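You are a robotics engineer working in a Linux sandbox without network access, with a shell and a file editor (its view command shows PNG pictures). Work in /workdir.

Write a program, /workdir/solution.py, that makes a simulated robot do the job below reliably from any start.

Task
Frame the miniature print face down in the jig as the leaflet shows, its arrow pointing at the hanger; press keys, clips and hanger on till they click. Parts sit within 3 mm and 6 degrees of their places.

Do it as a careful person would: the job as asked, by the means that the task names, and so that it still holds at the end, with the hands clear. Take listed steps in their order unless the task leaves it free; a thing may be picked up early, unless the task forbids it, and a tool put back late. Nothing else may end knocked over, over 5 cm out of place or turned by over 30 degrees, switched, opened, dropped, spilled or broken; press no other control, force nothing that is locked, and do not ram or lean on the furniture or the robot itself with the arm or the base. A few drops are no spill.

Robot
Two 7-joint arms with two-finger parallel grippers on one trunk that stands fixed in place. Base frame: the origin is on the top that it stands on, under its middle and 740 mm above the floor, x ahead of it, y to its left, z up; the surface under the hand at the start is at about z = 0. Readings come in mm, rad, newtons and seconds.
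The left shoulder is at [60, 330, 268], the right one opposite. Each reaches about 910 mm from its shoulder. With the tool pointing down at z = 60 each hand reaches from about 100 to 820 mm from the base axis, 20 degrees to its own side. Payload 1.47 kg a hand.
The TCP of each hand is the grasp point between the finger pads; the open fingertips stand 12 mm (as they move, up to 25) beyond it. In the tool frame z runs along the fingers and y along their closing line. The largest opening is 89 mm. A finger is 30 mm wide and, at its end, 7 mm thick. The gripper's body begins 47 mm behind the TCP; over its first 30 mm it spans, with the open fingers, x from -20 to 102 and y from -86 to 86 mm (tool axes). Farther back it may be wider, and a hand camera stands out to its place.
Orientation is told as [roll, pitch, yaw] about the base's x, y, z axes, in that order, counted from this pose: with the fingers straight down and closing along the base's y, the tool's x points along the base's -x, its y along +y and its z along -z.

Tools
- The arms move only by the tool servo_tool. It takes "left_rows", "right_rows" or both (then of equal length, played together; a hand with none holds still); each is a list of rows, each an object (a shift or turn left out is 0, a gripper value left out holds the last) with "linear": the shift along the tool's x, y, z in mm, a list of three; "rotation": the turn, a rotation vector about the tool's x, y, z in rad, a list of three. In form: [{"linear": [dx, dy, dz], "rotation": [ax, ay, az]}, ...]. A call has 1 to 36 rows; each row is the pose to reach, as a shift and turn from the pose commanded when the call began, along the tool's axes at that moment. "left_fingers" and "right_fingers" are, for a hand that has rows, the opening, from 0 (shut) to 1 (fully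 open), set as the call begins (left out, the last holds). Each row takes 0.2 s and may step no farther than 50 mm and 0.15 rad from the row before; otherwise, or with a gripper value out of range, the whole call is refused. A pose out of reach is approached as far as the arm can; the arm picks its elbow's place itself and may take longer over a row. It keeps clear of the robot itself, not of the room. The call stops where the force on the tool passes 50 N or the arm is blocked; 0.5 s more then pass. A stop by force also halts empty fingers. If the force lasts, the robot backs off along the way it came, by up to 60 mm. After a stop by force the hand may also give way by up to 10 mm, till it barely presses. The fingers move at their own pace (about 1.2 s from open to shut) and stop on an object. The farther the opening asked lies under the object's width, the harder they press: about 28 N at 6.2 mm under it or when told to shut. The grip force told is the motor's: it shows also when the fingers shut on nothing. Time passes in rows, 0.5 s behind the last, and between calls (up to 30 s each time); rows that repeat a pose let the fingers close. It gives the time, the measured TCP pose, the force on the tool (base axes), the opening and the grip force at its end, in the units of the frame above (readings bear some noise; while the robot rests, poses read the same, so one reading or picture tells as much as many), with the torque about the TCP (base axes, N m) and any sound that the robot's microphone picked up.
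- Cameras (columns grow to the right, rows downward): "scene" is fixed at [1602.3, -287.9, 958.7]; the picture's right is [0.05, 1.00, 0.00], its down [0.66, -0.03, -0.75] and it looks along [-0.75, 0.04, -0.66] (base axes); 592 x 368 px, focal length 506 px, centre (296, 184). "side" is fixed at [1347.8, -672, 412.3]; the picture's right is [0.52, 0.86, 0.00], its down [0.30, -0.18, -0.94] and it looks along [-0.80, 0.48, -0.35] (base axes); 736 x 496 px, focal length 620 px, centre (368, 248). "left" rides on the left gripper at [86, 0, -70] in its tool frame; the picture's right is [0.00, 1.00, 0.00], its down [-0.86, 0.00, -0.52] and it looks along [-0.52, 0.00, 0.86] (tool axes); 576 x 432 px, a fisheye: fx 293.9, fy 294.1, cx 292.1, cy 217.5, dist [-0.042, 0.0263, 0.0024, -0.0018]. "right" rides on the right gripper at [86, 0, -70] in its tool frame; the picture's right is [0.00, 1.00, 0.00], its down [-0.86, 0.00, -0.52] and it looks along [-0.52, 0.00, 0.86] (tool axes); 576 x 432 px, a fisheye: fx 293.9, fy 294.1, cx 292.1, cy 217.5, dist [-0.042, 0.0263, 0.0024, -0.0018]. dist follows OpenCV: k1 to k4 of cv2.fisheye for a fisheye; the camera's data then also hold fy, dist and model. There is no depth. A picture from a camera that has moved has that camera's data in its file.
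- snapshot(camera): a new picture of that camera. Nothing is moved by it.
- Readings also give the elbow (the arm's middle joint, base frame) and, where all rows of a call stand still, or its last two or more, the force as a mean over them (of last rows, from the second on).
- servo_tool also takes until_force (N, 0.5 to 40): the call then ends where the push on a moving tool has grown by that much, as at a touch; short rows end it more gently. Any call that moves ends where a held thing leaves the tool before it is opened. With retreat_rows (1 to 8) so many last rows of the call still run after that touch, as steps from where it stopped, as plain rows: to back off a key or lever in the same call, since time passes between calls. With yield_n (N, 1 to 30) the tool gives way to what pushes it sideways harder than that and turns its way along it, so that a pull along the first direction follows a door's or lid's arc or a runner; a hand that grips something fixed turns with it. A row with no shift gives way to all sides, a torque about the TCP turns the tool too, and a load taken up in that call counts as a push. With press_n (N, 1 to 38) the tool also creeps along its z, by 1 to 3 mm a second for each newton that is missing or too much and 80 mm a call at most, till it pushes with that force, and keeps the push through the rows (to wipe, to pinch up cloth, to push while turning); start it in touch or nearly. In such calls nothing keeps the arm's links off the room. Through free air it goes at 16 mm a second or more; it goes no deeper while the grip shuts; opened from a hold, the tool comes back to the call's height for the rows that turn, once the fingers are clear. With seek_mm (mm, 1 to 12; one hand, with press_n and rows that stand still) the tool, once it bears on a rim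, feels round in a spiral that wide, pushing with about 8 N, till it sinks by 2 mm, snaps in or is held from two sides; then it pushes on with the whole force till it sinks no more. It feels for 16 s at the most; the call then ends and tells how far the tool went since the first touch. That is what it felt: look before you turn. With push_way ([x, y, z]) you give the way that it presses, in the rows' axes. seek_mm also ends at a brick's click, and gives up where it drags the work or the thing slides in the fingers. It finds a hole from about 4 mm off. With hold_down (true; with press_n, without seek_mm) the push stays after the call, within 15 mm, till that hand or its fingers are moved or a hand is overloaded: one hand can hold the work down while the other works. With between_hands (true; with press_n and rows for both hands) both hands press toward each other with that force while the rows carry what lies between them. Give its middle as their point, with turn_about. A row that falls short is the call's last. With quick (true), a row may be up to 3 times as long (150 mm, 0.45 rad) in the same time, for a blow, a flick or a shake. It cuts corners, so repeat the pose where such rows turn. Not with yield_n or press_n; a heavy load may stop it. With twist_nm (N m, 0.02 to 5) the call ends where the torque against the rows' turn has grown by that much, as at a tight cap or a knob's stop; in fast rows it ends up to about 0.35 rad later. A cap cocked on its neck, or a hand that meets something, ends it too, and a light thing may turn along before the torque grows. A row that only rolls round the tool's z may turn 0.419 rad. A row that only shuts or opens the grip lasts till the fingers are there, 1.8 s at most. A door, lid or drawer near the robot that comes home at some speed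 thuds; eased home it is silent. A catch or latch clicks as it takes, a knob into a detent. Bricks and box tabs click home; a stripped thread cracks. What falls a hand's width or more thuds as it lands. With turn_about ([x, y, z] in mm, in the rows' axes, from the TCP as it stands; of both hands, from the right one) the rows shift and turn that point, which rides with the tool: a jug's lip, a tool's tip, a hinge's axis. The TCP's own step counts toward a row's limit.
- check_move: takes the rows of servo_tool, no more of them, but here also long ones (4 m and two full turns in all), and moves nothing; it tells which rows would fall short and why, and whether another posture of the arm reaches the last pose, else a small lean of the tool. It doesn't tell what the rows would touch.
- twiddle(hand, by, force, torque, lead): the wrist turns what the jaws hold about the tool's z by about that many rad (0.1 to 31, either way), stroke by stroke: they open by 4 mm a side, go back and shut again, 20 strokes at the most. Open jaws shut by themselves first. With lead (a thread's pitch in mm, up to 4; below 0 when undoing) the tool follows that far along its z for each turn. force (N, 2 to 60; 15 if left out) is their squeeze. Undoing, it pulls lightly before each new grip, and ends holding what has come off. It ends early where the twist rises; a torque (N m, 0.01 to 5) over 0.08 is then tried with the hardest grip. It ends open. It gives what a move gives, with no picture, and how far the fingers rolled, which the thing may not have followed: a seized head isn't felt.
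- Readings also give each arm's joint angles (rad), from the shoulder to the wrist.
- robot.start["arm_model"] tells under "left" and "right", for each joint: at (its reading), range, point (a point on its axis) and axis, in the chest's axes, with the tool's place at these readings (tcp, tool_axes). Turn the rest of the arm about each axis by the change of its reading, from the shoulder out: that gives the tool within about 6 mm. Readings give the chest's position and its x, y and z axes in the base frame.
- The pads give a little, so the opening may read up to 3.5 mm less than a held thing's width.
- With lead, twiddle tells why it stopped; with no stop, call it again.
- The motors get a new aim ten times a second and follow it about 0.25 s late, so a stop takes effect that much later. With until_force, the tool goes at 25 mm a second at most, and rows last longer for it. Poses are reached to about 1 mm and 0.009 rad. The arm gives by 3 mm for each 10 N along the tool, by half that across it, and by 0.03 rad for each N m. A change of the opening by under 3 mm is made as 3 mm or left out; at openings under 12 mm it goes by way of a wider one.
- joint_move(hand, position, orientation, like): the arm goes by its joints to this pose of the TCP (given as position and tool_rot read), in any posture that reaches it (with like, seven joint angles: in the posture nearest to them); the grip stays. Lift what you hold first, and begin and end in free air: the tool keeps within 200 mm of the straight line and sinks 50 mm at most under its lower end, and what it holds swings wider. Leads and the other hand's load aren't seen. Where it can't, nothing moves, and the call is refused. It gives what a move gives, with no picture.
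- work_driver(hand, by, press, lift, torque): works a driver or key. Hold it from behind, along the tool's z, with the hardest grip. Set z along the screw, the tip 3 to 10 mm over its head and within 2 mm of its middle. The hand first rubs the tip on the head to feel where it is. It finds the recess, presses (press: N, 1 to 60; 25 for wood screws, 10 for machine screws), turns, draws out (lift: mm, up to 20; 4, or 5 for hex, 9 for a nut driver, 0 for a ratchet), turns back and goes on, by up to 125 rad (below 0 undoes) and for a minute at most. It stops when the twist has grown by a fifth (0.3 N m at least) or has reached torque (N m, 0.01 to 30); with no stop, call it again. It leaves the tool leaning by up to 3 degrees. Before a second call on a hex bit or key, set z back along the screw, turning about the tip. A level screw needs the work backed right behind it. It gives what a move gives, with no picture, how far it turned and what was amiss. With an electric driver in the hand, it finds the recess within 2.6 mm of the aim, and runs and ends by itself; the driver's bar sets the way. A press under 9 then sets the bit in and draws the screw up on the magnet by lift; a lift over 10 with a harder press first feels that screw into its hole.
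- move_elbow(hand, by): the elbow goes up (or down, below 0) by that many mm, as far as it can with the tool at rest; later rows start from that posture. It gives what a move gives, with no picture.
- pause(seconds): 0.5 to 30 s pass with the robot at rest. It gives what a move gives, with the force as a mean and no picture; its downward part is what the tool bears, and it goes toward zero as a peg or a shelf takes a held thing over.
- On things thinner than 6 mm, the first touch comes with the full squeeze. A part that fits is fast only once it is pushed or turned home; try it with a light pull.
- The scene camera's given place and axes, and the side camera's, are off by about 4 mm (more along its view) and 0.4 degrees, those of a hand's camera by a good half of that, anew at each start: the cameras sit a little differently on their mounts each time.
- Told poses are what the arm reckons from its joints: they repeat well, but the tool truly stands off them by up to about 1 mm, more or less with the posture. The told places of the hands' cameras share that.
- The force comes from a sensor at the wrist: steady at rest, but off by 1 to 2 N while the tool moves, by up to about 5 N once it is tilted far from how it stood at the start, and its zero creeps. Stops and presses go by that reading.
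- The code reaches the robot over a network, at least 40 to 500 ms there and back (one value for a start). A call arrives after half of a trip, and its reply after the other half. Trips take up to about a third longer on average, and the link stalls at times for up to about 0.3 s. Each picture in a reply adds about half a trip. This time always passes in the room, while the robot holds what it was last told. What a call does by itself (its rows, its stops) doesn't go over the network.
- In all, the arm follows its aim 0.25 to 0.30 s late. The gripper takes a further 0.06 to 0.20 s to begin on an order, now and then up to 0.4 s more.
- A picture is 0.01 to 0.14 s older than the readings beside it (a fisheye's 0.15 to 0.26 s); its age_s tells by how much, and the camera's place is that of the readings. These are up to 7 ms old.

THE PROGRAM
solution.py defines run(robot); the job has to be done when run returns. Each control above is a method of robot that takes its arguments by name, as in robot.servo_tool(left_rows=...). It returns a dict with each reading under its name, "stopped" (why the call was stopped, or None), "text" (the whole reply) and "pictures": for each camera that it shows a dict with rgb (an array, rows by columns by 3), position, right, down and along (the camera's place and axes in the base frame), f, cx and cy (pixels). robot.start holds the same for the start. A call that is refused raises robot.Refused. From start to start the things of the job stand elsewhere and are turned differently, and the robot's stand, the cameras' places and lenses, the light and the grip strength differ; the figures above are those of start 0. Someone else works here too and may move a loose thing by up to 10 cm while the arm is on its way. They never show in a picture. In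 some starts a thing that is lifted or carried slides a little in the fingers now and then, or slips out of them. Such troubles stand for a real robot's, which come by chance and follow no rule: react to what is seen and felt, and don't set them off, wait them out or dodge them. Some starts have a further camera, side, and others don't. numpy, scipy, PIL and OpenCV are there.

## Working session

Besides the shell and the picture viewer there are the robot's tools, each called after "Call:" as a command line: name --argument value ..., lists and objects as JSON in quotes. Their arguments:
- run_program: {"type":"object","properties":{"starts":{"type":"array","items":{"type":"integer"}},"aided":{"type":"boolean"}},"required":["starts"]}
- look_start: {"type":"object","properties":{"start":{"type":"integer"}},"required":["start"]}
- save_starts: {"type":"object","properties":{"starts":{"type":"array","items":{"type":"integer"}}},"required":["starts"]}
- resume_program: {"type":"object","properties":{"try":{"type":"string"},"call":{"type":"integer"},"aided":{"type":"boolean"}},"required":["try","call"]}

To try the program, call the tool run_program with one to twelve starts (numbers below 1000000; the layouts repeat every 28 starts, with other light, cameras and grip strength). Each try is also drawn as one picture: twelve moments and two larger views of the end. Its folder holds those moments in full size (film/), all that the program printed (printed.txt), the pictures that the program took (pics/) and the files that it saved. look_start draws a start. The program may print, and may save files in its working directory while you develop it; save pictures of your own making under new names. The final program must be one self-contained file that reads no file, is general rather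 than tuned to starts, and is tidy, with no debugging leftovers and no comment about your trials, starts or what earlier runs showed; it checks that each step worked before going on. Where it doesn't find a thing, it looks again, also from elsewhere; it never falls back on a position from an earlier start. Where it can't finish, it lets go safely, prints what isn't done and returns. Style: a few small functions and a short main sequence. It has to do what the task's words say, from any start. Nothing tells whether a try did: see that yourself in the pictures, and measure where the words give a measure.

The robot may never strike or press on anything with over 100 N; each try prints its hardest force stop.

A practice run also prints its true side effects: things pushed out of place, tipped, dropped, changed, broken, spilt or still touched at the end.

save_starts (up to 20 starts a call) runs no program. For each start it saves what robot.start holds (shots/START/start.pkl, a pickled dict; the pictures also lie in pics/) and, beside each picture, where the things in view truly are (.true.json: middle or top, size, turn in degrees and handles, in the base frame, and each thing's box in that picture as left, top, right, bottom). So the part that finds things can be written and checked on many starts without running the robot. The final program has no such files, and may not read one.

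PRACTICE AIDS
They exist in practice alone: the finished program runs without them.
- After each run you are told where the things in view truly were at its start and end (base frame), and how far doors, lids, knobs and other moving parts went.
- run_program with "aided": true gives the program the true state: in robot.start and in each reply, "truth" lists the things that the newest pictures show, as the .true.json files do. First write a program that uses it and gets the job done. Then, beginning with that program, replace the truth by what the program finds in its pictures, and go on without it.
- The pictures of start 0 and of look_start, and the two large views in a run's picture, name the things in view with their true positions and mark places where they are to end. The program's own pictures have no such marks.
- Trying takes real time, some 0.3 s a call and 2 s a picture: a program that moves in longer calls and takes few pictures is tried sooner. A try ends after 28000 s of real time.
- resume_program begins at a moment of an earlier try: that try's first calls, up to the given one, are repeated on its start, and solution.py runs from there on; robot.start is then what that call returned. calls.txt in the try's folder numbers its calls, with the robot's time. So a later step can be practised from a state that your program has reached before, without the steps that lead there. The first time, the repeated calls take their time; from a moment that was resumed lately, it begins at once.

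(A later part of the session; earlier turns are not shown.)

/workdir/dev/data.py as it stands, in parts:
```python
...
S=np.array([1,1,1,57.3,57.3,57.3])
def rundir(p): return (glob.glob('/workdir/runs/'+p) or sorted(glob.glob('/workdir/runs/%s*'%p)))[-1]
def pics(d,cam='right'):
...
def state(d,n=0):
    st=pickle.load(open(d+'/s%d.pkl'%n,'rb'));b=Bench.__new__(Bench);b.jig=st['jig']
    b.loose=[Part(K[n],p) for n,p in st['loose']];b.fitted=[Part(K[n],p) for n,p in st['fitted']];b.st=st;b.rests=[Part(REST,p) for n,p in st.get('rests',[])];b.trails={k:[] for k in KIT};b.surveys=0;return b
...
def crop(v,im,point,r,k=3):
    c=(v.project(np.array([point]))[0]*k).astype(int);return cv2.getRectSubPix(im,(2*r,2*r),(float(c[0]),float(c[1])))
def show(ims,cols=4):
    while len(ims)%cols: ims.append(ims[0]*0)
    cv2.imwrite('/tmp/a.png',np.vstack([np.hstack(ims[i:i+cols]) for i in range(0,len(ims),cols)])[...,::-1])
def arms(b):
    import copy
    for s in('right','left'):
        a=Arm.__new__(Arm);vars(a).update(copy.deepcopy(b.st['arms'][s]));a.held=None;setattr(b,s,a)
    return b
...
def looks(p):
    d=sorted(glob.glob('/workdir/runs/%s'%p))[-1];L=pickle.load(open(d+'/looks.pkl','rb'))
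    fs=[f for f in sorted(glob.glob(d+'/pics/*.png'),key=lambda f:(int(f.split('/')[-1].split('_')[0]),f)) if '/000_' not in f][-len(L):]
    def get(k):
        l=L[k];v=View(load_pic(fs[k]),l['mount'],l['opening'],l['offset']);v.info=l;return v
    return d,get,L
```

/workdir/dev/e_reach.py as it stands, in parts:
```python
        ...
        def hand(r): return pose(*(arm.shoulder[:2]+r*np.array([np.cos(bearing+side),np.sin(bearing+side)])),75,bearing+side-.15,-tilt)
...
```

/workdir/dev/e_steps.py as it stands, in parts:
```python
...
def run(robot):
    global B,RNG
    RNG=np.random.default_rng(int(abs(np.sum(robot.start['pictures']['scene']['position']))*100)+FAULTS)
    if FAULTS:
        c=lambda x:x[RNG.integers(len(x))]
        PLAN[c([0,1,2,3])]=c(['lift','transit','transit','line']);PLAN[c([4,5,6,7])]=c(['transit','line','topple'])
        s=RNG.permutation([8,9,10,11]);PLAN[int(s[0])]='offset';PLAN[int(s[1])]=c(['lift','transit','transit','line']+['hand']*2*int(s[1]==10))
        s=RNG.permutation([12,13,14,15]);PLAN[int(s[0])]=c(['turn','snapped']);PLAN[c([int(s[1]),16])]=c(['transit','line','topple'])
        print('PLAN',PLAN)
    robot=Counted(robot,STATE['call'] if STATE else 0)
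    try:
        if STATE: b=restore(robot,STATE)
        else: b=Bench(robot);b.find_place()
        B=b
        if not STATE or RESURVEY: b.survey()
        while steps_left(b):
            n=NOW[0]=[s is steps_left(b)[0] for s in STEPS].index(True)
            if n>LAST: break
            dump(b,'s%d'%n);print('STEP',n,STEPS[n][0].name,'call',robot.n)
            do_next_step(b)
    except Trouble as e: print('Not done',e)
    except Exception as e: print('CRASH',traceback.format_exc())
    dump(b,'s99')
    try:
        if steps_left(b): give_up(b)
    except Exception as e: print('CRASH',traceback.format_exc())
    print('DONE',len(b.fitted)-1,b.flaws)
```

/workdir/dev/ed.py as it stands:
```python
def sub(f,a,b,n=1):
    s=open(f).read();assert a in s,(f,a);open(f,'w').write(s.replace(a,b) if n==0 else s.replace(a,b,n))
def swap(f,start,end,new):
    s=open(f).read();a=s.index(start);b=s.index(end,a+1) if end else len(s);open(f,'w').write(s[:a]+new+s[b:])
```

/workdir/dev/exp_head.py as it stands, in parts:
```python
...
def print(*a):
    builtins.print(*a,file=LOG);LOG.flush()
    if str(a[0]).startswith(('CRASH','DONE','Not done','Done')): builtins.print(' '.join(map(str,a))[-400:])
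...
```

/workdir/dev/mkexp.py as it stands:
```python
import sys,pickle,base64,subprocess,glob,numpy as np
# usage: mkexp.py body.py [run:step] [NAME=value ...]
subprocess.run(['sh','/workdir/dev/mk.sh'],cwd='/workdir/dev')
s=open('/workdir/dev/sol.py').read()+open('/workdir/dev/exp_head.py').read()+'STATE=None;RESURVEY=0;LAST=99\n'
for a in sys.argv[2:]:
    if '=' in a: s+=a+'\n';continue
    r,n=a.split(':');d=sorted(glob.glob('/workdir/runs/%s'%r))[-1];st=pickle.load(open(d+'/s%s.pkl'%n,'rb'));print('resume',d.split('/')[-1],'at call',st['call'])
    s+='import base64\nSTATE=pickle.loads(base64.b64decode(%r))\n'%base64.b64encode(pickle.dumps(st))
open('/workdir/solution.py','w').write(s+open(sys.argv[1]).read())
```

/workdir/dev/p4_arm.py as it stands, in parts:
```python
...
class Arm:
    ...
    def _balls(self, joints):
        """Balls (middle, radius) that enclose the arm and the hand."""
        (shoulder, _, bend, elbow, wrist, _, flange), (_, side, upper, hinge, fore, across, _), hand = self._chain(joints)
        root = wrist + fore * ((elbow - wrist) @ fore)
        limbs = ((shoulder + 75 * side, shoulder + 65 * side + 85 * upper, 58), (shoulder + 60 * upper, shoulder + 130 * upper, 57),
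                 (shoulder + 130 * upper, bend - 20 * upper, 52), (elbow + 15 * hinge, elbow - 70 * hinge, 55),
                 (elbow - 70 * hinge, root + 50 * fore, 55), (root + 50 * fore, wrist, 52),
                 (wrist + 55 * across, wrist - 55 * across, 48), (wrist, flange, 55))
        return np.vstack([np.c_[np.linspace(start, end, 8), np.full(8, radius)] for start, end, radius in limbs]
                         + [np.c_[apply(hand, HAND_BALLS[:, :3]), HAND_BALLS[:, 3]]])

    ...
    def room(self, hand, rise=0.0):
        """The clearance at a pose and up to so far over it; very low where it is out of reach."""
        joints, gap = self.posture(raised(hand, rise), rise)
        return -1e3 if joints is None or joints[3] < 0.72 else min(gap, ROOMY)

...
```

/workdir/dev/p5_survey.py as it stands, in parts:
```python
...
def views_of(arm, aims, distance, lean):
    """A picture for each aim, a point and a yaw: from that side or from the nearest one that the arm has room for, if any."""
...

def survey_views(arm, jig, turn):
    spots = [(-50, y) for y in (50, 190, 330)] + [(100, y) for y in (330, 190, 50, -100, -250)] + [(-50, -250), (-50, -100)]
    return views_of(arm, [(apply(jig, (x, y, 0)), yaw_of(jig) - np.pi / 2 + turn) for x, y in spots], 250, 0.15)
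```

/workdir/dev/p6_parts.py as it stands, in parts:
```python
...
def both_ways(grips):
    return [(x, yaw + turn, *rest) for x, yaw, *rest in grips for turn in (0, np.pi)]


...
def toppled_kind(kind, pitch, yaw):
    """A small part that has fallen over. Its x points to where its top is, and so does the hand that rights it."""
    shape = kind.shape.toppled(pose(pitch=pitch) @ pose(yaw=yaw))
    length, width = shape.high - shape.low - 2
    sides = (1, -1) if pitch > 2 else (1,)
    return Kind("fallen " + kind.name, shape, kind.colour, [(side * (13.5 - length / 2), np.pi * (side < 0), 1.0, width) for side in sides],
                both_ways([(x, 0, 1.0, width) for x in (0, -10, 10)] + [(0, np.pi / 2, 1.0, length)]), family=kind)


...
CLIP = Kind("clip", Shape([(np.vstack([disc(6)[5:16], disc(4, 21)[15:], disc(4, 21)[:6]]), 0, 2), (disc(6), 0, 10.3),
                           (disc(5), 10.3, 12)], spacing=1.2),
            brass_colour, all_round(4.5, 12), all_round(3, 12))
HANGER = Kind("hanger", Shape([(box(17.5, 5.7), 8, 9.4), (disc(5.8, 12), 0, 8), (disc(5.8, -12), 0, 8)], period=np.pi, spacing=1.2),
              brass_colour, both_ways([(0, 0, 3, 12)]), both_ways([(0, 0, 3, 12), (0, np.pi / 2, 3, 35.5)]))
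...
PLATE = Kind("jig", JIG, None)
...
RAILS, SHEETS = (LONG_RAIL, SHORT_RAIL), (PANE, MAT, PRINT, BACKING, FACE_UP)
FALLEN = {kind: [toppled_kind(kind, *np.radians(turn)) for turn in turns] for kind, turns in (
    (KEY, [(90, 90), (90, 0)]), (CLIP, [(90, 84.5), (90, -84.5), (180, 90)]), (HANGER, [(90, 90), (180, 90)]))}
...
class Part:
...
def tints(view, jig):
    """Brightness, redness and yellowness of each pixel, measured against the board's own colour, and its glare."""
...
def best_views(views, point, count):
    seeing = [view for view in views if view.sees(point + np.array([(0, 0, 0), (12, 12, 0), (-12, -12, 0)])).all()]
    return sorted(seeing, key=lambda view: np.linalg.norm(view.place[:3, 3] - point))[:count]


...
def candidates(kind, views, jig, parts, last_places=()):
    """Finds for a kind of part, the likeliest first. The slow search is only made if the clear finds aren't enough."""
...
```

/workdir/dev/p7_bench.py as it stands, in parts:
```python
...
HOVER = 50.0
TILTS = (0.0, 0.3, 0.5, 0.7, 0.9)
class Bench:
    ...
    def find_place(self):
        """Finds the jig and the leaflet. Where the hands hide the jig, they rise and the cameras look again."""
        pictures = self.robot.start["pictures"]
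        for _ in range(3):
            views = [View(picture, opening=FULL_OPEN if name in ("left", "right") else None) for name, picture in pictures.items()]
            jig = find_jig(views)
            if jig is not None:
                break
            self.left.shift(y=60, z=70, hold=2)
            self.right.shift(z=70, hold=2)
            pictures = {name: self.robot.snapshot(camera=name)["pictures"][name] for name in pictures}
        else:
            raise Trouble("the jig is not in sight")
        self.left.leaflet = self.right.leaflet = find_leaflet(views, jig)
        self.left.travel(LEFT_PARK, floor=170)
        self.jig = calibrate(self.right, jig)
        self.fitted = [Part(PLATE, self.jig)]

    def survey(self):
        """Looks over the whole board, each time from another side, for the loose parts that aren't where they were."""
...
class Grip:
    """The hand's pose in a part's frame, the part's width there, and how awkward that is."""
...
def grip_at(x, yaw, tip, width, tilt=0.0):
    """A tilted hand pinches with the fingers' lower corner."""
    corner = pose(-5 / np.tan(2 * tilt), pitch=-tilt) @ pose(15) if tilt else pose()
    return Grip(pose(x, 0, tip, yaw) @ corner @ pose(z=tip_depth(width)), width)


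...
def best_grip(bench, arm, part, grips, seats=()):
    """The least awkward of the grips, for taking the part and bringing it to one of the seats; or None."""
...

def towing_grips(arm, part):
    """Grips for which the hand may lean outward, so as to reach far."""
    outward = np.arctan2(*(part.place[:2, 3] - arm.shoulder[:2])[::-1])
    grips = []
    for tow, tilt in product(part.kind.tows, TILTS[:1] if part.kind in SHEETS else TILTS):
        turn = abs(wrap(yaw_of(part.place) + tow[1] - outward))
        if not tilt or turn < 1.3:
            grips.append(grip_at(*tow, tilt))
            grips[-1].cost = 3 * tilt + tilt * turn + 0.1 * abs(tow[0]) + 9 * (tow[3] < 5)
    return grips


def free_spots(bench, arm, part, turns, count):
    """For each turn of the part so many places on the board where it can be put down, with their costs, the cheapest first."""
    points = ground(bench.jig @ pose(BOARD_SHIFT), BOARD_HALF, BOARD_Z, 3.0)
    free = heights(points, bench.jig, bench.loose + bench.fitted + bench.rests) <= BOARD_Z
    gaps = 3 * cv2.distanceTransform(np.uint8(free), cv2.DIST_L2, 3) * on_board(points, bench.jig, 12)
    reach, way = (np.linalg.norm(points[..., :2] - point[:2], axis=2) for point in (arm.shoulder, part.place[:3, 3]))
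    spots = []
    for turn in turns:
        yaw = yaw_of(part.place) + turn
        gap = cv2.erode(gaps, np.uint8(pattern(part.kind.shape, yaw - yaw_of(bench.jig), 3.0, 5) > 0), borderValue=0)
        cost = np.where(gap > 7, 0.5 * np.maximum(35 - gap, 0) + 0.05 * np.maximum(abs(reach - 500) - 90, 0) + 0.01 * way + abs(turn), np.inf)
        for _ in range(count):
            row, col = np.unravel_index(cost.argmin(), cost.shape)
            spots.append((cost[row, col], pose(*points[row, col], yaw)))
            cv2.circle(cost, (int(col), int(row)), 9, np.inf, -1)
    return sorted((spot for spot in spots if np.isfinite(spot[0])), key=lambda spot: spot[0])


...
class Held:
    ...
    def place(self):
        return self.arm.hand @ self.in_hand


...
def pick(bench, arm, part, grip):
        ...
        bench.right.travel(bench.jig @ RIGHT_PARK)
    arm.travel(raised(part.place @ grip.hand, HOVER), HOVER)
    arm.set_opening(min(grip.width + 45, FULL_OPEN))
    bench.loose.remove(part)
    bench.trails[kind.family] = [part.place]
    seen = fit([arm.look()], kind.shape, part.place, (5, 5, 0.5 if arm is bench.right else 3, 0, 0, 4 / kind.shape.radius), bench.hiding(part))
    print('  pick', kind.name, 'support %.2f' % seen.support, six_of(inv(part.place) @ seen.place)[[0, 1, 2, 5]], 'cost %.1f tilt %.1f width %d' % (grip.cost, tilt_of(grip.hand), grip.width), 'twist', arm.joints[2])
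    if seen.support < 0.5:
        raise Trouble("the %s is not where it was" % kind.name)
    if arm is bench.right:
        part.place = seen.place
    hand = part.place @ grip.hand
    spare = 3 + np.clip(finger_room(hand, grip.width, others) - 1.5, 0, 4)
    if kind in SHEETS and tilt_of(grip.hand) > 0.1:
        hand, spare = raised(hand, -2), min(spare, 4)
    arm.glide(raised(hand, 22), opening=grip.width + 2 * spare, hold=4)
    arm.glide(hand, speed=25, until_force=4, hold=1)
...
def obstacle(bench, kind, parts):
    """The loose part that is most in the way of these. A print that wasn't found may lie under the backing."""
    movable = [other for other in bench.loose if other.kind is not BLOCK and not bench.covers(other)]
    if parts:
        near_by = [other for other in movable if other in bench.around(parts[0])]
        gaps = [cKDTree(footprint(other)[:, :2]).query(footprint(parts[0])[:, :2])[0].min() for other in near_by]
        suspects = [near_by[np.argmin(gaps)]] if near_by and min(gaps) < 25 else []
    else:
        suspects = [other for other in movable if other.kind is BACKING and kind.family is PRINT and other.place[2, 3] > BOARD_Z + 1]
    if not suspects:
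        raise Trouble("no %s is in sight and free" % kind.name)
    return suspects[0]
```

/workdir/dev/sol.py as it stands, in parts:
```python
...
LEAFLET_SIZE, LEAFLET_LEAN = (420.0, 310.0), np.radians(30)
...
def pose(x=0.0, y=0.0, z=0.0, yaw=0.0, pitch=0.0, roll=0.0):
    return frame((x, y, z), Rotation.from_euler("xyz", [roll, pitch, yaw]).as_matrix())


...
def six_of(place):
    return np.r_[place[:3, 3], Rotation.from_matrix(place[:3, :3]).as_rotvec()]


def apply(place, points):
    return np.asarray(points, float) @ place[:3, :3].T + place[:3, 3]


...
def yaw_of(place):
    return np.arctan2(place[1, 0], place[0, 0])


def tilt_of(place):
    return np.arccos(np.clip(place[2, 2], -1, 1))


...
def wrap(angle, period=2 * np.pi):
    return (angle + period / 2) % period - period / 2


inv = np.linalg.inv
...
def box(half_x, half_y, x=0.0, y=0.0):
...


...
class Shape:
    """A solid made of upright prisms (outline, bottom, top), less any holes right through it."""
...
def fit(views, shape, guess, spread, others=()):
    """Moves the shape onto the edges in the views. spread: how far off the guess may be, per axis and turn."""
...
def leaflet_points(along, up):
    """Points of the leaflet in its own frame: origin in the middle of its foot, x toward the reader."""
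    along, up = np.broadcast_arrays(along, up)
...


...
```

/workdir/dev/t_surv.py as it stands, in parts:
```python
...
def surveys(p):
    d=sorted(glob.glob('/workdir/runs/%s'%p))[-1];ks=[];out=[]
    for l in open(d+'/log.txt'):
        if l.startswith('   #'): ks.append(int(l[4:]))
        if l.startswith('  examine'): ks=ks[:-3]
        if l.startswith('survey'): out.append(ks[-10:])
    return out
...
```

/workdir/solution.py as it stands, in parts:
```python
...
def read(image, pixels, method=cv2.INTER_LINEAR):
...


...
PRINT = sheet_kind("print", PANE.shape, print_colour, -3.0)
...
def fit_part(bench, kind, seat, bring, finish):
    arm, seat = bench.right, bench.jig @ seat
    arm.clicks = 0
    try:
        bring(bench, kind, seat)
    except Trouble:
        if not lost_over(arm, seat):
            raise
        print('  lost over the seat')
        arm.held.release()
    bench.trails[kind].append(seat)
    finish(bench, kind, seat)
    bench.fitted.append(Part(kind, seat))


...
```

View /tmp/a.png

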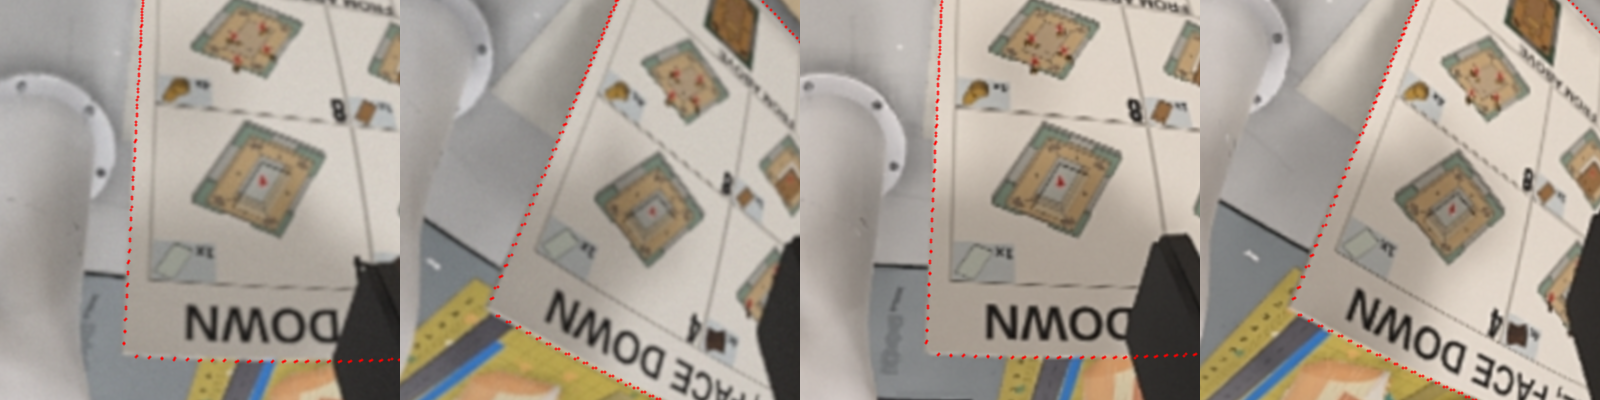

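```bash
cd /workdir/dev; cat > /tmp/e1.py <<'EOF'
from ed import *
sub('p4_arm.py','(shoulder + 60 * upper, shoulder + 130 * upper, 57)','(shoulder + 65 * side + 40 * upper, shoulder + 130 * upper, 54)')
sub('p5_survey.py','def survey_views(','''def measure_leaflet(arm):
    """The leaflet's pose made exact by close pictures of its end beside the shoulder, where the arm has least room."""
    half, height = LEAFLET_SIZE[0] / 2, LEAFLET_SIZE[1]
    sheet, middle = Shape([(box(height / 2, half), -2, 0)], spacing=5), pose(*leaflet_points(0.0, height / 2), pitch=np.pi / 2 - LEAFLET_LEAN)
    end = np.sign(apply(inv(arm.leaflet), arm.shoulder)[1])
    point = apply(arm.leaflet, leaflet_points(end * half, 0.7 * height))
    views = views_of(arm, [(point, yaw_of(arm.leaflet) + end * turn) for turn in (0.1, 0.7)], 260, 0.5)
    found = fit(views, sheet, arm.leaflet @ middle, (6, 10, 10, 0.02, 0.02, 0.03))
    found = fit(views, sheet, found.place, (3, 3, 3, 0.01, 0.01, 0.01))
    print('leaflet', len(views), found.support, six_of(inv(arm.leaflet) @ found.place @ inv(middle)))
    return found.place @ inv(middle) if found.support > 0.55 and len(views) > 1 else arm.leaflet


def survey_views(''')
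sub('p7_bench.py','''        self.fitted = [Part(PLATE, self.jig)]
''','''        self.fitted = [Part(PLATE, self.jig)]
        self.left.leaflet = self.right.leaflet = measure_leaflet(self.right)
''')
swap('p7_bench.py','def towing_grips(','def free_spots(','''def towing_grips(arm, part):
    """Grips for which the hand may lean outward, so as to reach far, or stand off the middle of a small part, to keep off a wall."""
    outward = np.arctan2(*(part.place[:2, 3] - arm.shoulder[:2])[::-1])
    grips = []
    for tow, tilt in product(part.kind.tows, TILTS[:1] if part.kind in SHEETS else TILTS):
        turn = abs(wrap(yaw_of(part.place) + tow[1] - outward))
        cost = 3 * tilt + tilt * turn + 0.1 * abs(tow[0]) + 9 * (tow[3] < 5)
        for aside in (0, 10, -10) if part.kind.family in FALLEN and not tilt else (0,) * (not tilt or turn < 1.3):
            grips.append(Grip(grip_at(*tow, tilt).hand @ pose(aside), tow[3], cost + 0.4 * abs(aside)))
    return grips


''')
sub('p7_bench.py','''        for aside in (0, 10, -10) if part.kind.family in FALLEN and not tilt else (0,) * (not tilt or turn < 1.3):
            grips.append(Grip(grip_at(*tow, tilt).hand @ pose(aside), tow[3], cost + 0.4 * abs(aside)))
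''','''        asides = (0, 10, -10) if part.kind.family in FALLEN and not tilt else (0,)
        if not tilt or turn < 1.3:
            grips += [Grip(grip_at(*tow, tilt).hand @ pose(aside), tow[3], cost + 0.4 * abs(aside)) for aside in asides]
''')
sub('p6_parts.py','both_ways([(x, 0, 1.0, width) for x in (0, -10, 10)] + [(0, np.pi / 2, 1.0, length)])','both_ways([(0, 0, 1.0, width), (0, np.pi / 2, 1.0, length)])')
EOF
PYTHONPATH=. python3 /tmp/e1.py; sh mk.sh; cat > t.py <<'EOF'
from data import *
from t_surv import surveys
for p in('029_start19','029_start21'):
    b=arms(state(rundir(p),15));part=[q for q in b.loose if q.kind is CLIP][0];arm=b.right
    g=best_grip(b,arm,part,towing_grips(arm,part));print(p,g and (g.cost,tilt_of(g.hand),g.hand[:3,3],arm.room(part.place@g.hand,HOVER)))
p='029_start23';d,get,L=looks(p);b=state(d,0);pt=np.array([385.3,81.4,14]);ims=[]
others=[q for q in b.loose if q.kind in RAILS+SHEETS]+b.fitted
for ks in surveys(p):
    vs=[get(k) for k in ks]
    print([('%.2f %.2f'%(c.score,c.support),c.place[:2,3].round()) for c in candidates(HANGER,vs,b.jig,others)])
    for v in best_views(vs,pt,2):
        ims.append(crop(v,cv2.resize(v.rgb.astype(np.uint8),None,fx=3,fy=3),pt,110));e=HANGER.colour(*tints(v,b.jig));ims.append(crop(v,cv2.resize(np.dstack([e*255]*3).astype(np.uint8),None,fx=3,fy=3),pt,110))
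show(ims,6)
EOF
python3 t.py
```

```text
029_start19 (np.float64(7.93152624934625), np.float64(0.9), array([-3.57,  8.62, 30.48]), np.float64(16.775025809110986))
029_start21 (np.float64(13.0), np.float64(0.0), array([10. ,  0. , 28.3]), 25.0)
[('0.15 0.51', array([ 696., -369.])), ('0.14 0.51', array([ 738., -264.])), ('0.14 0.43', array([465.,   7.])), ('0.14 0.48', array([534., -88.])), ('0.11 0.49', array([ 414., -179.])), ('0.02 0.07', array([ 981., -418.]))]
[('0.15 0.49', array([ 739., -264.])), ('0.13 0.45', array([ 699., -369.])), ('0.12 0.43', array([534., -87.])), ('0.12 0.42', array([463.,   2.])), ('0.11 0.52', array([ 400., -166.])), ('0.10 0.47', array([ 416., -183.]))]
[('0.32 0.59', array([386.,  77.])), ('0.10 0.52', array([394.,  90.])), ('0.07 0.55', array([379.,  70.])), ('0.03 0.23', array([566.,  23.])), ('0.02 0.18', array([558.,  29.])), ('0.02 0.13', array([568.,  18.]))]
```

View /tmp/a.png

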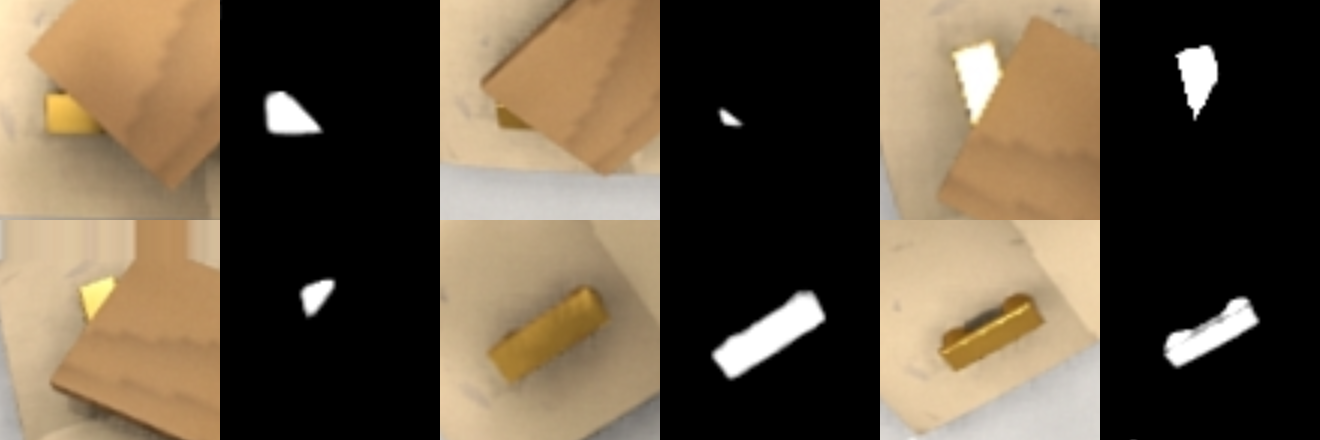

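```bash
cd /workdir/dev; cat > /tmp/e1.py <<'EOF'
from ed import *
sub('p7_bench.py',' and kind.family is PRINT and other.place',' and other.place')
sub('p7_bench.py','A print that wasn\'t found may lie under the backing.','One that wasn\'t found may lie under the backing.')
sub('e_steps.py',"s=RNG.permutation([8,9,10,11]);PLAN[int(s[0])]='offset';PLAN[int(s[1])]=c(['lift','transit','transit','line']+['hand']*2*int(s[1]==10))",
"s=RNG.permutation([8,9,10,11])\n        for k in s[:2]: PLAN[int(k)]=c(['lift','transit','transit','transit','line']+['hand']*3*int(k==10))")
sub('e_steps.py',"PLAN[int(s[0])]=c(['turn','snapped']);","PLAN[int(s[0])]=c(['snapped','','']);")
EOF
PYTHONPATH=. python3 /tmp/e1.py; python3 mkexp.py e_steps.py FAULTS=2; python3 -m py_compile ../solution.py; cat > sm.py <<'EOF'
import sys,glob,re
# usage: sm.py RUN  - one line per start
for d in sorted(glob.glob('/workdir/runs/%s*'%sys.argv[1]),key=lambda d:int(d.split('start')[1])):
    L=open(d+'/log.txt').read().split('\n');o=[]
    for l in L:
        if l.startswith('STEP'): st=l.split()[1]
        if l.startswith('FAULT'): o.append('[%s %s]'%(st,l.split()[1]))
        elif l.startswith('TROUBLE') and 'dropped' not in l: o.append(re.sub(r' \d+$','',l[8:]).replace('the ','').replace(' is not in fingers',':OUT').replace(' is not where it was',':MOVED'))
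        elif l.startswith('   !!') and 'snap' not in l and 'left the tool' not in l: o.append(l.strip()[3:70])
        elif l.startswith(('  tipped','  tuck','  lost over','  nudge','  refused')): o.append(l.split()[0])
    r=[]
    for x in o:
        if r and r[-1][0]==x: r[-1][1]+=1
        else: r.append([x,1])
    print(d.split('start')[1],[l for l in L if l.startswith('DONE')],'lifts',sum(l.startswith('  grip') for l in L),'surveys',sum(l.startswith('survey') for l in L),'|','; '.join(x+('*%d'%n if n>1 else '') for x,n in r))
EOF
```

```text
(no output)
```

Call:
run_program --starts '[2,4,7,8,9,11,13,19]'

```text
start 2: the program ran to its end; ended at 1261 s after 896 calls; force stops 0; side effects: none; picture: runs/031_start2/film.png
truly, at the start (base frame, mm): short frame rail middle [738.0, -546.0, 21.0], turned 37.0 degrees; long frame rail middle [786.0, -417.0, 21.0], turned -34.0 degrees; short frame rail middle [259.0, -9.0, 21.0], turned 48.0 degrees; long frame rail middle [405.0, -55.0, 21.0], turned 135.0 degrees; clear pane middle [580.0, -424.0, 18.0], turned 135.0 degrees; window mat middle [647.0, -491.0, 18.0], turned 135.0 degrees; miniature print middle [368.0, -212.0, 18.0], turned 135.0 degrees; backing board middle [301.0, -145.0, 23.0], turned 135.0 degrees; butterfly key middle [763.0, -283.0, 16.0], turned 120.0 degrees; butterfly key middle [893.0, -413.0, 16.0], turned 57.0 degrees; butterfly key middle [477.0, -63.0, 16.0], turned -63.0 degrees; butterfly key middle [369.0, -92.0, 16.0], turned -38.0 degrees; brass clip middle [667.0, -316.0, 15.0], turned 62.0 degrees; brass clip middle [660.0, -391.0, 15.0], turned -134.0 degrees; brass clip middle [602.0, -96.0, 15.0], turned -136.0 degrees; brass clip middle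 [522.0, -127.0, 15.0], turned -45.0 degrees
truly, at the end (base frame, mm): short frame rail middle [478.0, -313.0, 35.0], turned -45.0 degrees; long frame rail middle [501.0, -233.0, 35.0], turned -135.0 degrees; short frame rail middle [583.0, -210.0, 35.0], turned 135.0 degrees; long frame rail middle [559.0, -290.0, 35.0], turned 45.0 degrees; clear pane middle [574.0, -360.0, 19.0], turned 152.0 degrees; window mat middle [647.0, -491.0, 18.0], turned 135.0 degrees; miniature print middle [368.0, -212.0, 18.0], turned 135.0 degrees; backing board middle [419.0, -26.0, 15.0], turned 135.0 degrees; butterfly key middle [507.0, -345.0, 34.0], turned -46.0 degrees; butterfly key middle [446.0, -284.0, 34.0], turned 45.0 degrees; butterfly key middle [554.0, -178.0, 34.0], turned 135.0 degrees; butterfly key middle [614.0, -239.0, 34.0], turned -136.0 degrees; brass clip middle [667.0, -316.0, 15.0], turned 62.0 degrees; brass clip middle [660.0, -391.0, 15.0], turned -134.0 degrees; brass clip middle [602.0, -96.0, 15.0], turned -136.0 degrees; brass clip middle [522.0, -127.0, 15.0], turned -45.0 degrees
Not done the pane can't be got at
DONE 8 []

start 4: the program ran to its end; ended at 1986 s after 1362 calls; force stops 0; side effects: none; picture: runs/031_start4/film.png
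truly, at the start (base frame, mm): short frame rail middle [719.0, -571.0, 21.0], turned -14.0 degrees; long frame rail middle [737.0, -387.0, 21.0], turned 135.0 degrees; short frame rail middle [239.0, -97.0, 21.0], turned -135.0 degrees; long frame rail middle [320.0, 13.0, 21.0], turned -43.0 degrees; clear pane middle [580.0, -424.0, 18.0], turned 135.0 degrees; window mat middle [647.0, -491.0, 18.0], turned 135.0 degrees; miniature print middle [368.0, -212.0, 18.0], turned 135.0 degrees; backing board middle [342.0, -148.0, 23.0], turned 69.0 degrees; butterfly key middle [815.0, -309.0, 16.0], turned -124.0 degrees; butterfly key middle [803.0, -503.0, 16.0], turned 111.0 degrees; butterfly key middle [582.0, -73.0, 16.0], turned 175.0 degrees; butterfly key middle [602.0, -139.0, 16.0], turned -9.0 degrees; brass clip middle [851.0, -343.0, 15.0], turned -1.0 degrees; brass clip middle [635.0, -310.0, 15.0], turned 137.0 degrees; brass clip middle [491.0, -146.0, 15.0], turned 161.0 degrees; brass clip middle [465.0, -34.0, 15.0], turned 110.0 degrees
truly, at the end (base frame, mm): short frame rail middle [478.0, -313.0, 35.0], turned -45.0 degrees; long frame rail middle [501.0, -233.0, 35.0], turned -135.0 degrees; short frame rail middle [582.0, -210.0, 35.0], turned 135.0 degrees; long frame rail middle [559.0, -290.0, 35.0], turned 45.0 degrees; clear pane middle [531.0, -261.0, 28.0], turned -45.0 degrees; window mat middle [529.0, -262.0, 30.0], turned -45.0 degrees; miniature print middle [529.0, -261.0, 32.0], turned -45.0 degrees; backing board middle [529.0, -261.0, 39.0], turned 135.0 degrees; butterfly key middle [615.0, -239.0, 34.0], turned -132.0 degrees; butterfly key middle [446.0, -284.0, 34.0], turned 45.0 degrees; butterfly key middle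 [508.0, -345.0, 34.0], turned -136.0 degrees; butterfly key middle [554.0, -177.0, 34.0], turned 134.0 degrees; brass clip middle [483.0, -308.0, 47.0], turned -45.0 degrees; brass clip middle [577.0, -214.0, 47.0], turned 135.0 degrees; brass clip middle [506.0, -237.0, 47.0], turned -134.0 degrees; brass clip middle [555.0, -286.0, 47.0], turned 45.0 degrees
DONE 17 ["a key didn't click"]

start 7: the program ran to its end; ended at 1715 s after 1126 calls; force stops 0; side effects: none; picture: runs/031_start7/film.png
truly, at the start (base frame, mm): short frame rail middle [663.0, -592.0, 21.0], turned -135.0 degrees; long frame rail middle [702.0, -422.0, 21.0], turned 135.0 degrees; short frame rail middle [153.0, -115.0, 21.0], turned 107.0 degrees; long frame rail middle [369.0, -90.0, 21.0], turned 135.0 degrees; clear pane middle [545.0, -459.0, 18.0], turned 135.0 degrees; window mat middle [612.0, -527.0, 18.0], turned 135.0 degrees; miniature print middle [334.0, -248.0, 18.0], turned 137.0 degrees; backing board middle [292.0, -195.0, 21.0], turned 146.0 degrees; butterfly key middle [639.0, -430.0, 16.0], turned -5.0 degrees; butterfly key middle [606.0, -338.0, 16.0], turned -101.0 degrees; butterfly key middle [528.0, -87.0, 16.0], turned 150.0 degrees; butterfly key middle [561.0, -120.0, 16.0], turned -101.0 degrees; brass clip middle [807.0, -441.0, 15.0], turned 39.0 degrees; brass clip middle [874.0, -421.0, 15.0], turned -110.0 degrees; brass clip middle [485.0, -70.0, 15.0], turned 165.0 degrees; brass clip middle [294.0, 10.0, 15.0], turned 71.0 degrees
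truly, at the end (base frame, mm): short frame rail middle [443.0, -348.0, 35.0], turned -45.0 degrees; long frame rail middle [466.0, -268.0, 35.0], turned -135.0 degrees; short frame rail middle [546.0, -245.0, 35.0], turned 135.0 degrees; long frame rail middle [523.0, -325.0, 35.0], turned 45.0 degrees; clear pane middle [545.0, -459.0, 18.0], turned 135.0 degrees; window mat middle [612.0, -527.0, 18.0], turned 135.0 degrees; miniature print middle [333.0, -248.0, 18.0], turned 137.0 degrees; backing board middle [394.0, -93.0, 15.0], turned 147.0 degrees; butterfly key middle [517.0, -213.0, 34.0], turned -45.0 degrees; butterfly key middle [578.0, -274.0, 34.0], turned -135.0 degrees; butterfly key middle [376.0, -251.0, 20.0], turned -27.0 degrees; butterfly key middle [472.0, -380.0, 34.0], turned 136.0 degrees; brass clip middle [807.0, -441.0, 15.0], turned 39.0 degrees; brass clip middle [874.0, -421.0, 15.0], turned -110.0 degrees; brass clip middle [485.0, -70.0, 15.0], turned 165.0 degrees; brass clip middle [294.0, 10.0, 15.0], turned 71.0 degrees
Not done no key is in sight and free
DONE 7 []

start 8: the program ran to its end; ended at 2230 s after 1398 calls; force stops 0; side effects: none; picture: runs/031_start8/film.png
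truly, at the start (base frame, mm): short frame rail middle [749.0, -546.0, 21.0], turned 110.0 degrees; long frame rail middle [857.0, -447.0, 21.0], turned -159.0 degrees; short frame rail middle [229.0, -62.0, 21.0], turned 94.0 degrees; long frame rail middle [405.0, -55.0, 21.0], turned 135.0 degrees; clear pane middle [580.0, -424.0, 18.0], turned 135.0 degrees; window mat middle [647.0, -491.0, 18.0], turned 135.0 degrees; miniature print middle [368.0, -212.0, 18.0], turned 135.0 degrees; backing board middle [389.0, 111.0, 21.0], turned 131.0 degrees; butterfly key middle [648.0, -189.0, 16.0], turned -22.0 degrees; butterfly key middle [691.0, -167.0, 16.0], turned -7.0 degrees; butterfly key middle [594.0, -133.0, 16.0], turned 118.0 degrees; butterfly key middle [474.0, -39.0, 16.0], turned 68.0 degrees; brass clip middle [686.0, -297.0, 15.0], turned 133.0 degrees; brass clip middle [809.0, -366.0, 15.0], turned 154.0 degrees; brass clip middle [384.0, -103.0, 15.0], turned -160.0 degrees; brass clip middle [290.0, 7.0, 15.0], turned 61.0 degrees
truly, at the end (base frame, mm): short frame rail middle [478.0, -313.0, 35.0], turned -45.0 degrees; long frame rail middle [501.0, -233.0, 35.0], turned -135.0 degrees; short frame rail middle [582.0, -209.0, 35.0], turned 135.0 degrees; long frame rail middle [559.0, -290.0, 35.0], turned 45.0 degrees; clear pane middle [531.0, -261.0, 28.0], turned -45.0 degrees; window mat middle [529.0, -261.0, 30.0], turned -45.0 degrees; miniature print middle [529.0, -262.0, 32.0], turned -45.0 degrees; backing board middle [529.0, -262.0, 39.0], turned 135.0 degrees; butterfly key middle [446.0, -284.0, 34.0], turned -135.0 degrees; butterfly key middle [507.0, -345.0, 34.0], turned 134.0 degrees; butterfly key middle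 [614.0, -238.0, 34.0], turned 45.0 degrees; butterfly key middle [553.0, -177.0, 34.0], turned -45.0 degrees; brass clip middle [483.0, -308.0, 47.0], turned -46.0 degrees; brass clip middle [577.0, -214.0, 47.0], turned 136.0 degrees; brass clip middle [506.0, -237.0, 47.0], turned -134.0 degrees; brass clip middle [555.0, -285.0, 47.0], turned 40.0 degrees
DONE 17 ['a clip may stand askew']

start 9: the program ran to its end; ended at 1548 s after 1046 calls; force stops 0; side effects: none; picture: runs/031_start9/film.png
truly, at the start (base frame, mm): short frame rail middle [698.0, -557.0, 21.0], turned -135.0 degrees; long frame rail middle [763.0, -306.0, 21.0], turned -135.0 degrees; short frame rail middle [224.0, -65.0, 21.0], turned -163.0 degrees; long frame rail middle [405.0, -55.0, 21.0], turned 135.0 degrees; clear pane middle [580.0, -424.0, 18.0], turned 135.0 degrees; window mat middle [647.0, -491.0, 18.0], turned 135.0 degrees; miniature print middle [368.0, -212.0, 18.0], turned 135.0 degrees; backing board middle [381.0, -167.0, 25.0], turned -161.0 degrees; butterfly key middle [840.0, -473.0, 16.0], turned -131.0 degrees; butterfly key middle [818.0, -388.0, 16.0], turned -131.0 degrees; butterfly key middle [623.0, -157.0, 16.0], turned -160.0 degrees; butterfly key middle [267.0, -147.0, 16.0], turned 149.0 degrees; brass clip middle [690.0, -222.0, 15.0], turned -67.0 degrees; brass clip middle [684.0, -274.0, 15.0], turned -154.0 degrees; brass clip middle [501.0, -134.0, 15.0], turned 88.0 degrees; brass clip middle [480.0, -53.0, 15.0], turned 131.0 degrees
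truly, at the end (base frame, mm): short frame rail middle [478.0, -313.0, 35.0], turned -45.0 degrees; long frame rail middle [502.0, -233.0, 35.0], turned -135.0 degrees; short frame rail middle [582.0, -209.0, 35.0], turned 135.0 degrees; long frame rail middle [559.0, -290.0, 35.0], turned 45.0 degrees; clear pane middle [531.0, -261.0, 28.0], turned 135.0 degrees; window mat middle [529.0, -261.0, 30.0], turned -45.0 degrees; miniature print middle [529.0, -261.0, 32.0], turned -45.0 degrees; backing board middle [529.0, -261.0, 39.0], turned 135.0 degrees; butterfly key middle [447.0, -285.0, 34.0], turned 135.0 degrees; butterfly key middle [615.0, -239.0, 34.0], turned -135.0 degrees; butterfly key middle [554.0, -177.0, 34.0], turned 134.0 degrees; butterfly key middle [507.0, -345.0, 34.0], turned -47.0 degrees; brass clip middle [506.0, -237.0, 47.0], turned -135.0 degrees; brass clip middle [578.0, -214.0, 47.0], turned 134.0 degrees; brass clip middle [483.0, -308.0, 47.0], turned -44.0 degrees; brass clip middle [555.0, -286.0, 47.0], turned 45.0 degrees
DONE 17 ["a key didn't click"]

start 11: the program ran to its end; ended at 2230 s after 1307 calls; force stops 0; side effects: none; picture: runs/031_start11/film.png
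truly, at the start (base frame, mm): short frame rail middle [751.0, -561.0, 21.0], turned 131.0 degrees; long frame rail middle [737.0, -387.0, 21.0], turned 135.0 degrees; short frame rail middle [239.0, -97.0, 21.0], turned -135.0 degrees; long frame rail middle [371.0, -28.0, 21.0], turned -39.0 degrees; clear pane middle [580.0, -424.0, 18.0], turned 135.0 degrees; window mat middle [647.0, -491.0, 18.0], turned 135.0 degrees; miniature print middle [368.0, -212.0, 20.0], turned 135.0 degrees; backing board middle [340.0, -185.0, 23.0], turned 31.0 degrees; butterfly key middle [667.0, -213.0, 16.0], turned -139.0 degrees; butterfly key middle [658.0, -298.0, 16.0], turned -11.0 degrees; butterfly key middle [613.0, -114.0, 16.0], turned 6.0 degrees; butterfly key middle [288.0, -23.0, 16.0], turned 103.0 degrees; brass clip middle [618.0, -338.0, 15.0], turned 89.0 degrees; brass clip middle [715.0, -246.0, 15.0], turned 5.0 degrees; brass clip middle [515.0, -38.0, 15.0], turned -102.0 degrees; brass clip middle [483.0, 7.0, 15.0], turned 16.0 degrees
truly, at the end (base frame, mm): short frame rail middle [478.0, -313.0, 35.0], turned -45.0 degrees; long frame rail middle [559.0, -290.0, 35.0], turned 45.0 degrees; short frame rail middle [582.0, -209.0, 35.0], turned 135.0 degrees; long frame rail middle [501.0, -233.0, 35.0], turned -135.0 degrees; clear pane middle [531.0, -261.0, 28.0], turned -45.0 degrees; window mat middle [530.0, -261.0, 30.0], turned -45.0 degrees; miniature print middle [529.0, -261.0, 32.0], turned -45.0 degrees; backing board middle [529.0, -261.0, 39.0], turned 135.0 degrees; butterfly key middle [614.0, -238.0, 34.0], turned -136.0 degrees; butterfly key middle [554.0, -177.0, 34.0], turned 135.0 degrees; butterfly key middle [446.0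, -284.0, 34.0], turned 45.0 degrees; butterfly key middle [507.0, -345.0, 34.0], turned -46.0 degrees; brass clip middle [506.0, -237.0, 47.0], turned -134.0 degrees; brass clip middle [483.0, -308.0, 47.0], turned -45.0 degrees; brass clip middle [578.0, -214.0, 47.0], turned 135.0 degrees; brass clip middle [554.0, -285.0, 47.0], turned 46.0 degrees
DONE 17 []

start 13: the program ran to its end; ended at 1914 s after 1147 calls; force stops 0; side effects: none; picture: runs/031_start13/film.png
truly, at the start (base frame, mm): short frame rail middle [728.0, -562.0, 21.0], turned -15.0 degrees; long frame rail middle [846.0, -448.0, 21.0], turned -140.0 degrees; short frame rail middle [252.0, -49.0, 21.0], turned 85.0 degrees; long frame rail middle [405.0, -55.0, 21.0], turned 135.0 degrees; clear pane middle [580.0, -424.0, 18.0], turned 135.0 degrees; window mat middle [647.0, -491.0, 18.0], turned 135.0 degrees; miniature print middle [368.0, -213.0, 22.0], turned 135.0 degrees; backing board middle [392.0, -224.0, 23.0], turned 130.0 degrees; butterfly key middle [818.0, -324.0, 16.0], turned 97.0 degrees; butterfly key middle [752.0, -326.0, 16.0], turned 74.0 degrees; butterfly key middle [389.0, 120.0, 16.0], turned 80.0 degrees; butterfly key middle [577.0, -109.0, 16.0], turned 88.0 degrees; brass clip middle [634.0, -312.0, 15.0], turned 41.0 degrees; brass clip middle [808.0, -371.0, 15.0], turned 29.0 degrees; brass clip middle [313.0, -133.0, 15.0], turned -134.0 degrees; brass clip middle [523.0, -1.0, 15.0], turned -77.0 degrees
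truly, at the end (base frame, mm): short frame rail middle [478.0, -313.0, 35.0], turned -45.0 degrees; long frame rail middle [501.0, -233.0, 35.0], turned -135.0 degrees; short frame rail middle [582.0, -209.0, 35.0], turned 135.0 degrees; long frame rail middle [559.0, -290.0, 35.0], turned 45.0 degrees; clear pane middle [531.0, -261.0, 28.0], turned -45.0 degrees; window mat middle [530.0, -261.0, 30.0], turned -45.0 degrees; miniature print middle [530.0, -262.0, 32.0], turned -45.0 degrees; backing board middle [529.0, -261.0, 39.0], turned 135.0 degrees; butterfly key middle [446.0, -284.0, 34.0], turned 45.0 degrees; butterfly key middle [553.0, -177.0, 34.0], turned -44.0 degrees; butterfly key middle [507.0, -345.0, 34.0], turned -45.0 degrees; butterfly key middle [614.0, -238.0, 34.0], turned -46.0 degrees; brass clip middle [506.0, -237.0, 47.0], turned -134.0 degrees; brass clip middle [483.0, -308.0, 47.0], turned -45.0 degrees; brass clip middle [556.0, -284.0, 47.0], turned 36.0 degrees; brass clip middle [577.0, -214.0, 47.0], turned 136.0 degrees
DONE 17 ["a key didn't click", 'a clip may stand askew']

start 19: the program ran to its end; ended at 2194 s after 1077 calls; force stops 0; side effects: none; picture: runs/031_start19/film.png
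truly, at the start (base frame, mm): short frame rail middle [719.0, -556.0, 21.0], turned 20.0 degrees; long frame rail middle [750.0, -393.0, 21.0], turned 126.0 degrees; short frame rail middle [255.0, -48.0, 21.0], turned -16.0 degrees; long frame rail middle [405.0, -55.0, 21.0], turned 135.0 degrees; clear pane middle [580.0, -424.0, 18.0], turned 135.0 degrees; window mat middle [647.0, -491.0, 18.0], turned 135.0 degrees; miniature print middle [368.0, -212.0, 18.0], turned 135.0 degrees; backing board middle [301.0, -145.0, 23.0], turned 135.0 degrees; butterfly key middle [767.0, -283.0, 16.0], turned 89.0 degrees; butterfly key middle [699.0, -194.0, 16.0], turned 99.0 degrees; butterfly key middle [475.0, -165.0, 16.0], turned 139.0 degrees; butterfly key middle [519.0, 2.0, 16.0], turned 103.0 degrees; brass clip middle [884.0, -431.0, 15.0], turned -49.0 degrees; brass clip middle [666.0, -260.0, 15.0], turned 135.0 degrees; brass clip middle [438.0, 73.0, 15.0], turned -53.0 degrees; brass clip middle [520.0, -90.0, 15.0], turned -129.0 degrees
truly, at the end (base frame, mm): short frame rail middle [478.0, -313.0, 35.0], turned -45.0 degrees; long frame rail middle [501.0, -233.0, 35.0], turned -135.0 degrees; short frame rail middle [582.0, -210.0, 35.0], turned 135.0 degrees; long frame rail middle [559.0, -290.0, 35.0], turned 45.0 degrees; clear pane middle [531.0, -262.0, 28.0], turned -45.0 degrees; window mat middle [529.0, -262.0, 30.0], turned -45.0 degrees; miniature print middle [530.0, -262.0, 32.0], turned -45.0 degrees; backing board middle [529.0, -262.0, 39.0], turned 135.0 degrees; butterfly key middle [446.0, -285.0, 34.0], turned -135.0 degrees; butterfly key middle [507.0, -345.0, 34.0], turned -47.0 degrees; butterfly key middle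 [553.0, -177.0, 34.0], turned -45.0 degrees; butterfly key middle [614.0, -239.0, 34.0], turned 45.0 degrees; brass clip middle [483.0, -309.0, 47.0], turned -45.0 degrees; brass clip middle [577.0, -214.0, 47.0], turned 135.0 degrees; brass clip middle [555.0, -285.0, 47.0], turned 35.0 degrees; brass clip middle [506.0, -238.0, 47.0], turned -136.0 degrees
DONE 17 ['a clip may stand askew']
```

```bash
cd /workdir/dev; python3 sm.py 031
```

```text
2 ['DONE 8 []'] lifts 14 surveys 10 | [0 lift]; ['the right upper arm leant on something, up to 18 N']; ['the right upper arm leant on something, up to 12 N']*2; ['the right upper arm leant on something, up to 20 N']; [6 line]; lost; key stands too high to be pressed; refused; key doesn't go into its place; refused; [8 transit]; pane can't be got at*5
4 ['DONE 17 ["a key didn\'t click"]'] lifts 33 surveys 14 | short rail:OUT; [3 line]; lost; [4 topple]; tipped; [8 transit]; right arm was stopped on its way; [10 hand]; ['heard: thud']; right arm was stopped on its way; [16 transit]; fallen hanger:MOVED; fallen hanger:OUT
7 ['DONE 7 []'] lifts 12 surveys 9 | [0 transit]; [7 transit]; backing:OUT; no key is in sight and free*4
8 ["DONE 17 ['a clip may stand askew']"] lifts 27 surveys 9 | [0 transit]; fallen clip:OUT; [5 line]; lost; key stands too high to be pressed; key doesn't go into its place; [10 transit]; [11 line]; lost; [12 snapped]; refused; [14 topple]
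9 ['DONE 17 ["a key didn\'t click"]'] lifts 26 surveys 8 | [3 transit]; [7 topple]; tipped; [10 line]; lost; [11 lift]; [12 line]; lost; clip is not in its place; tipped
11 ['DONE 17 []'] lifts 28 surveys 11 | [2 line]; lost; short rail is not in its place; [5 line]; lost; key stands too high to be pressed; key doesn't go into its place; [9 transit]; [11 transit]; refused; [13 topple]
13 ['DONE 17 ["a key didn\'t click", \'a clip may stand askew\']'] lifts 28 surveys 10 | long rail:MOVED; [0 transit]; [4 transit]; fingers met something beside backing; [10 line]; lost; [11 lift]; [12 snapped]; [15 line]; lost; clip is not in its place; tipped
19 ["DONE 17 ['a clip may stand askew']"] lifts 27 surveys 9 | [3 transit]; key has slipped in fingers; ['the right upper arm leant on something, up to 13 N']; ['the right upper arm leant on something, up to 12 N']; ['the right upper arm leant on something, up to 8 N']; ['the right upper arm leant on something, up to 15 N']; ['the right upper arm leant on something, up to 17 N']; ['the right upper arm leant on something, up to 14 N']; ['the right upper arm leant on something, up to 13 N']; ['right hand out of reach, approached as far as the arm can: row 3 ; refused; [7 topple]; refused; tipped; [10 hand]; ['heard: thud']; [11 transit]; [12 snapped]; [16 line]; lost
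```

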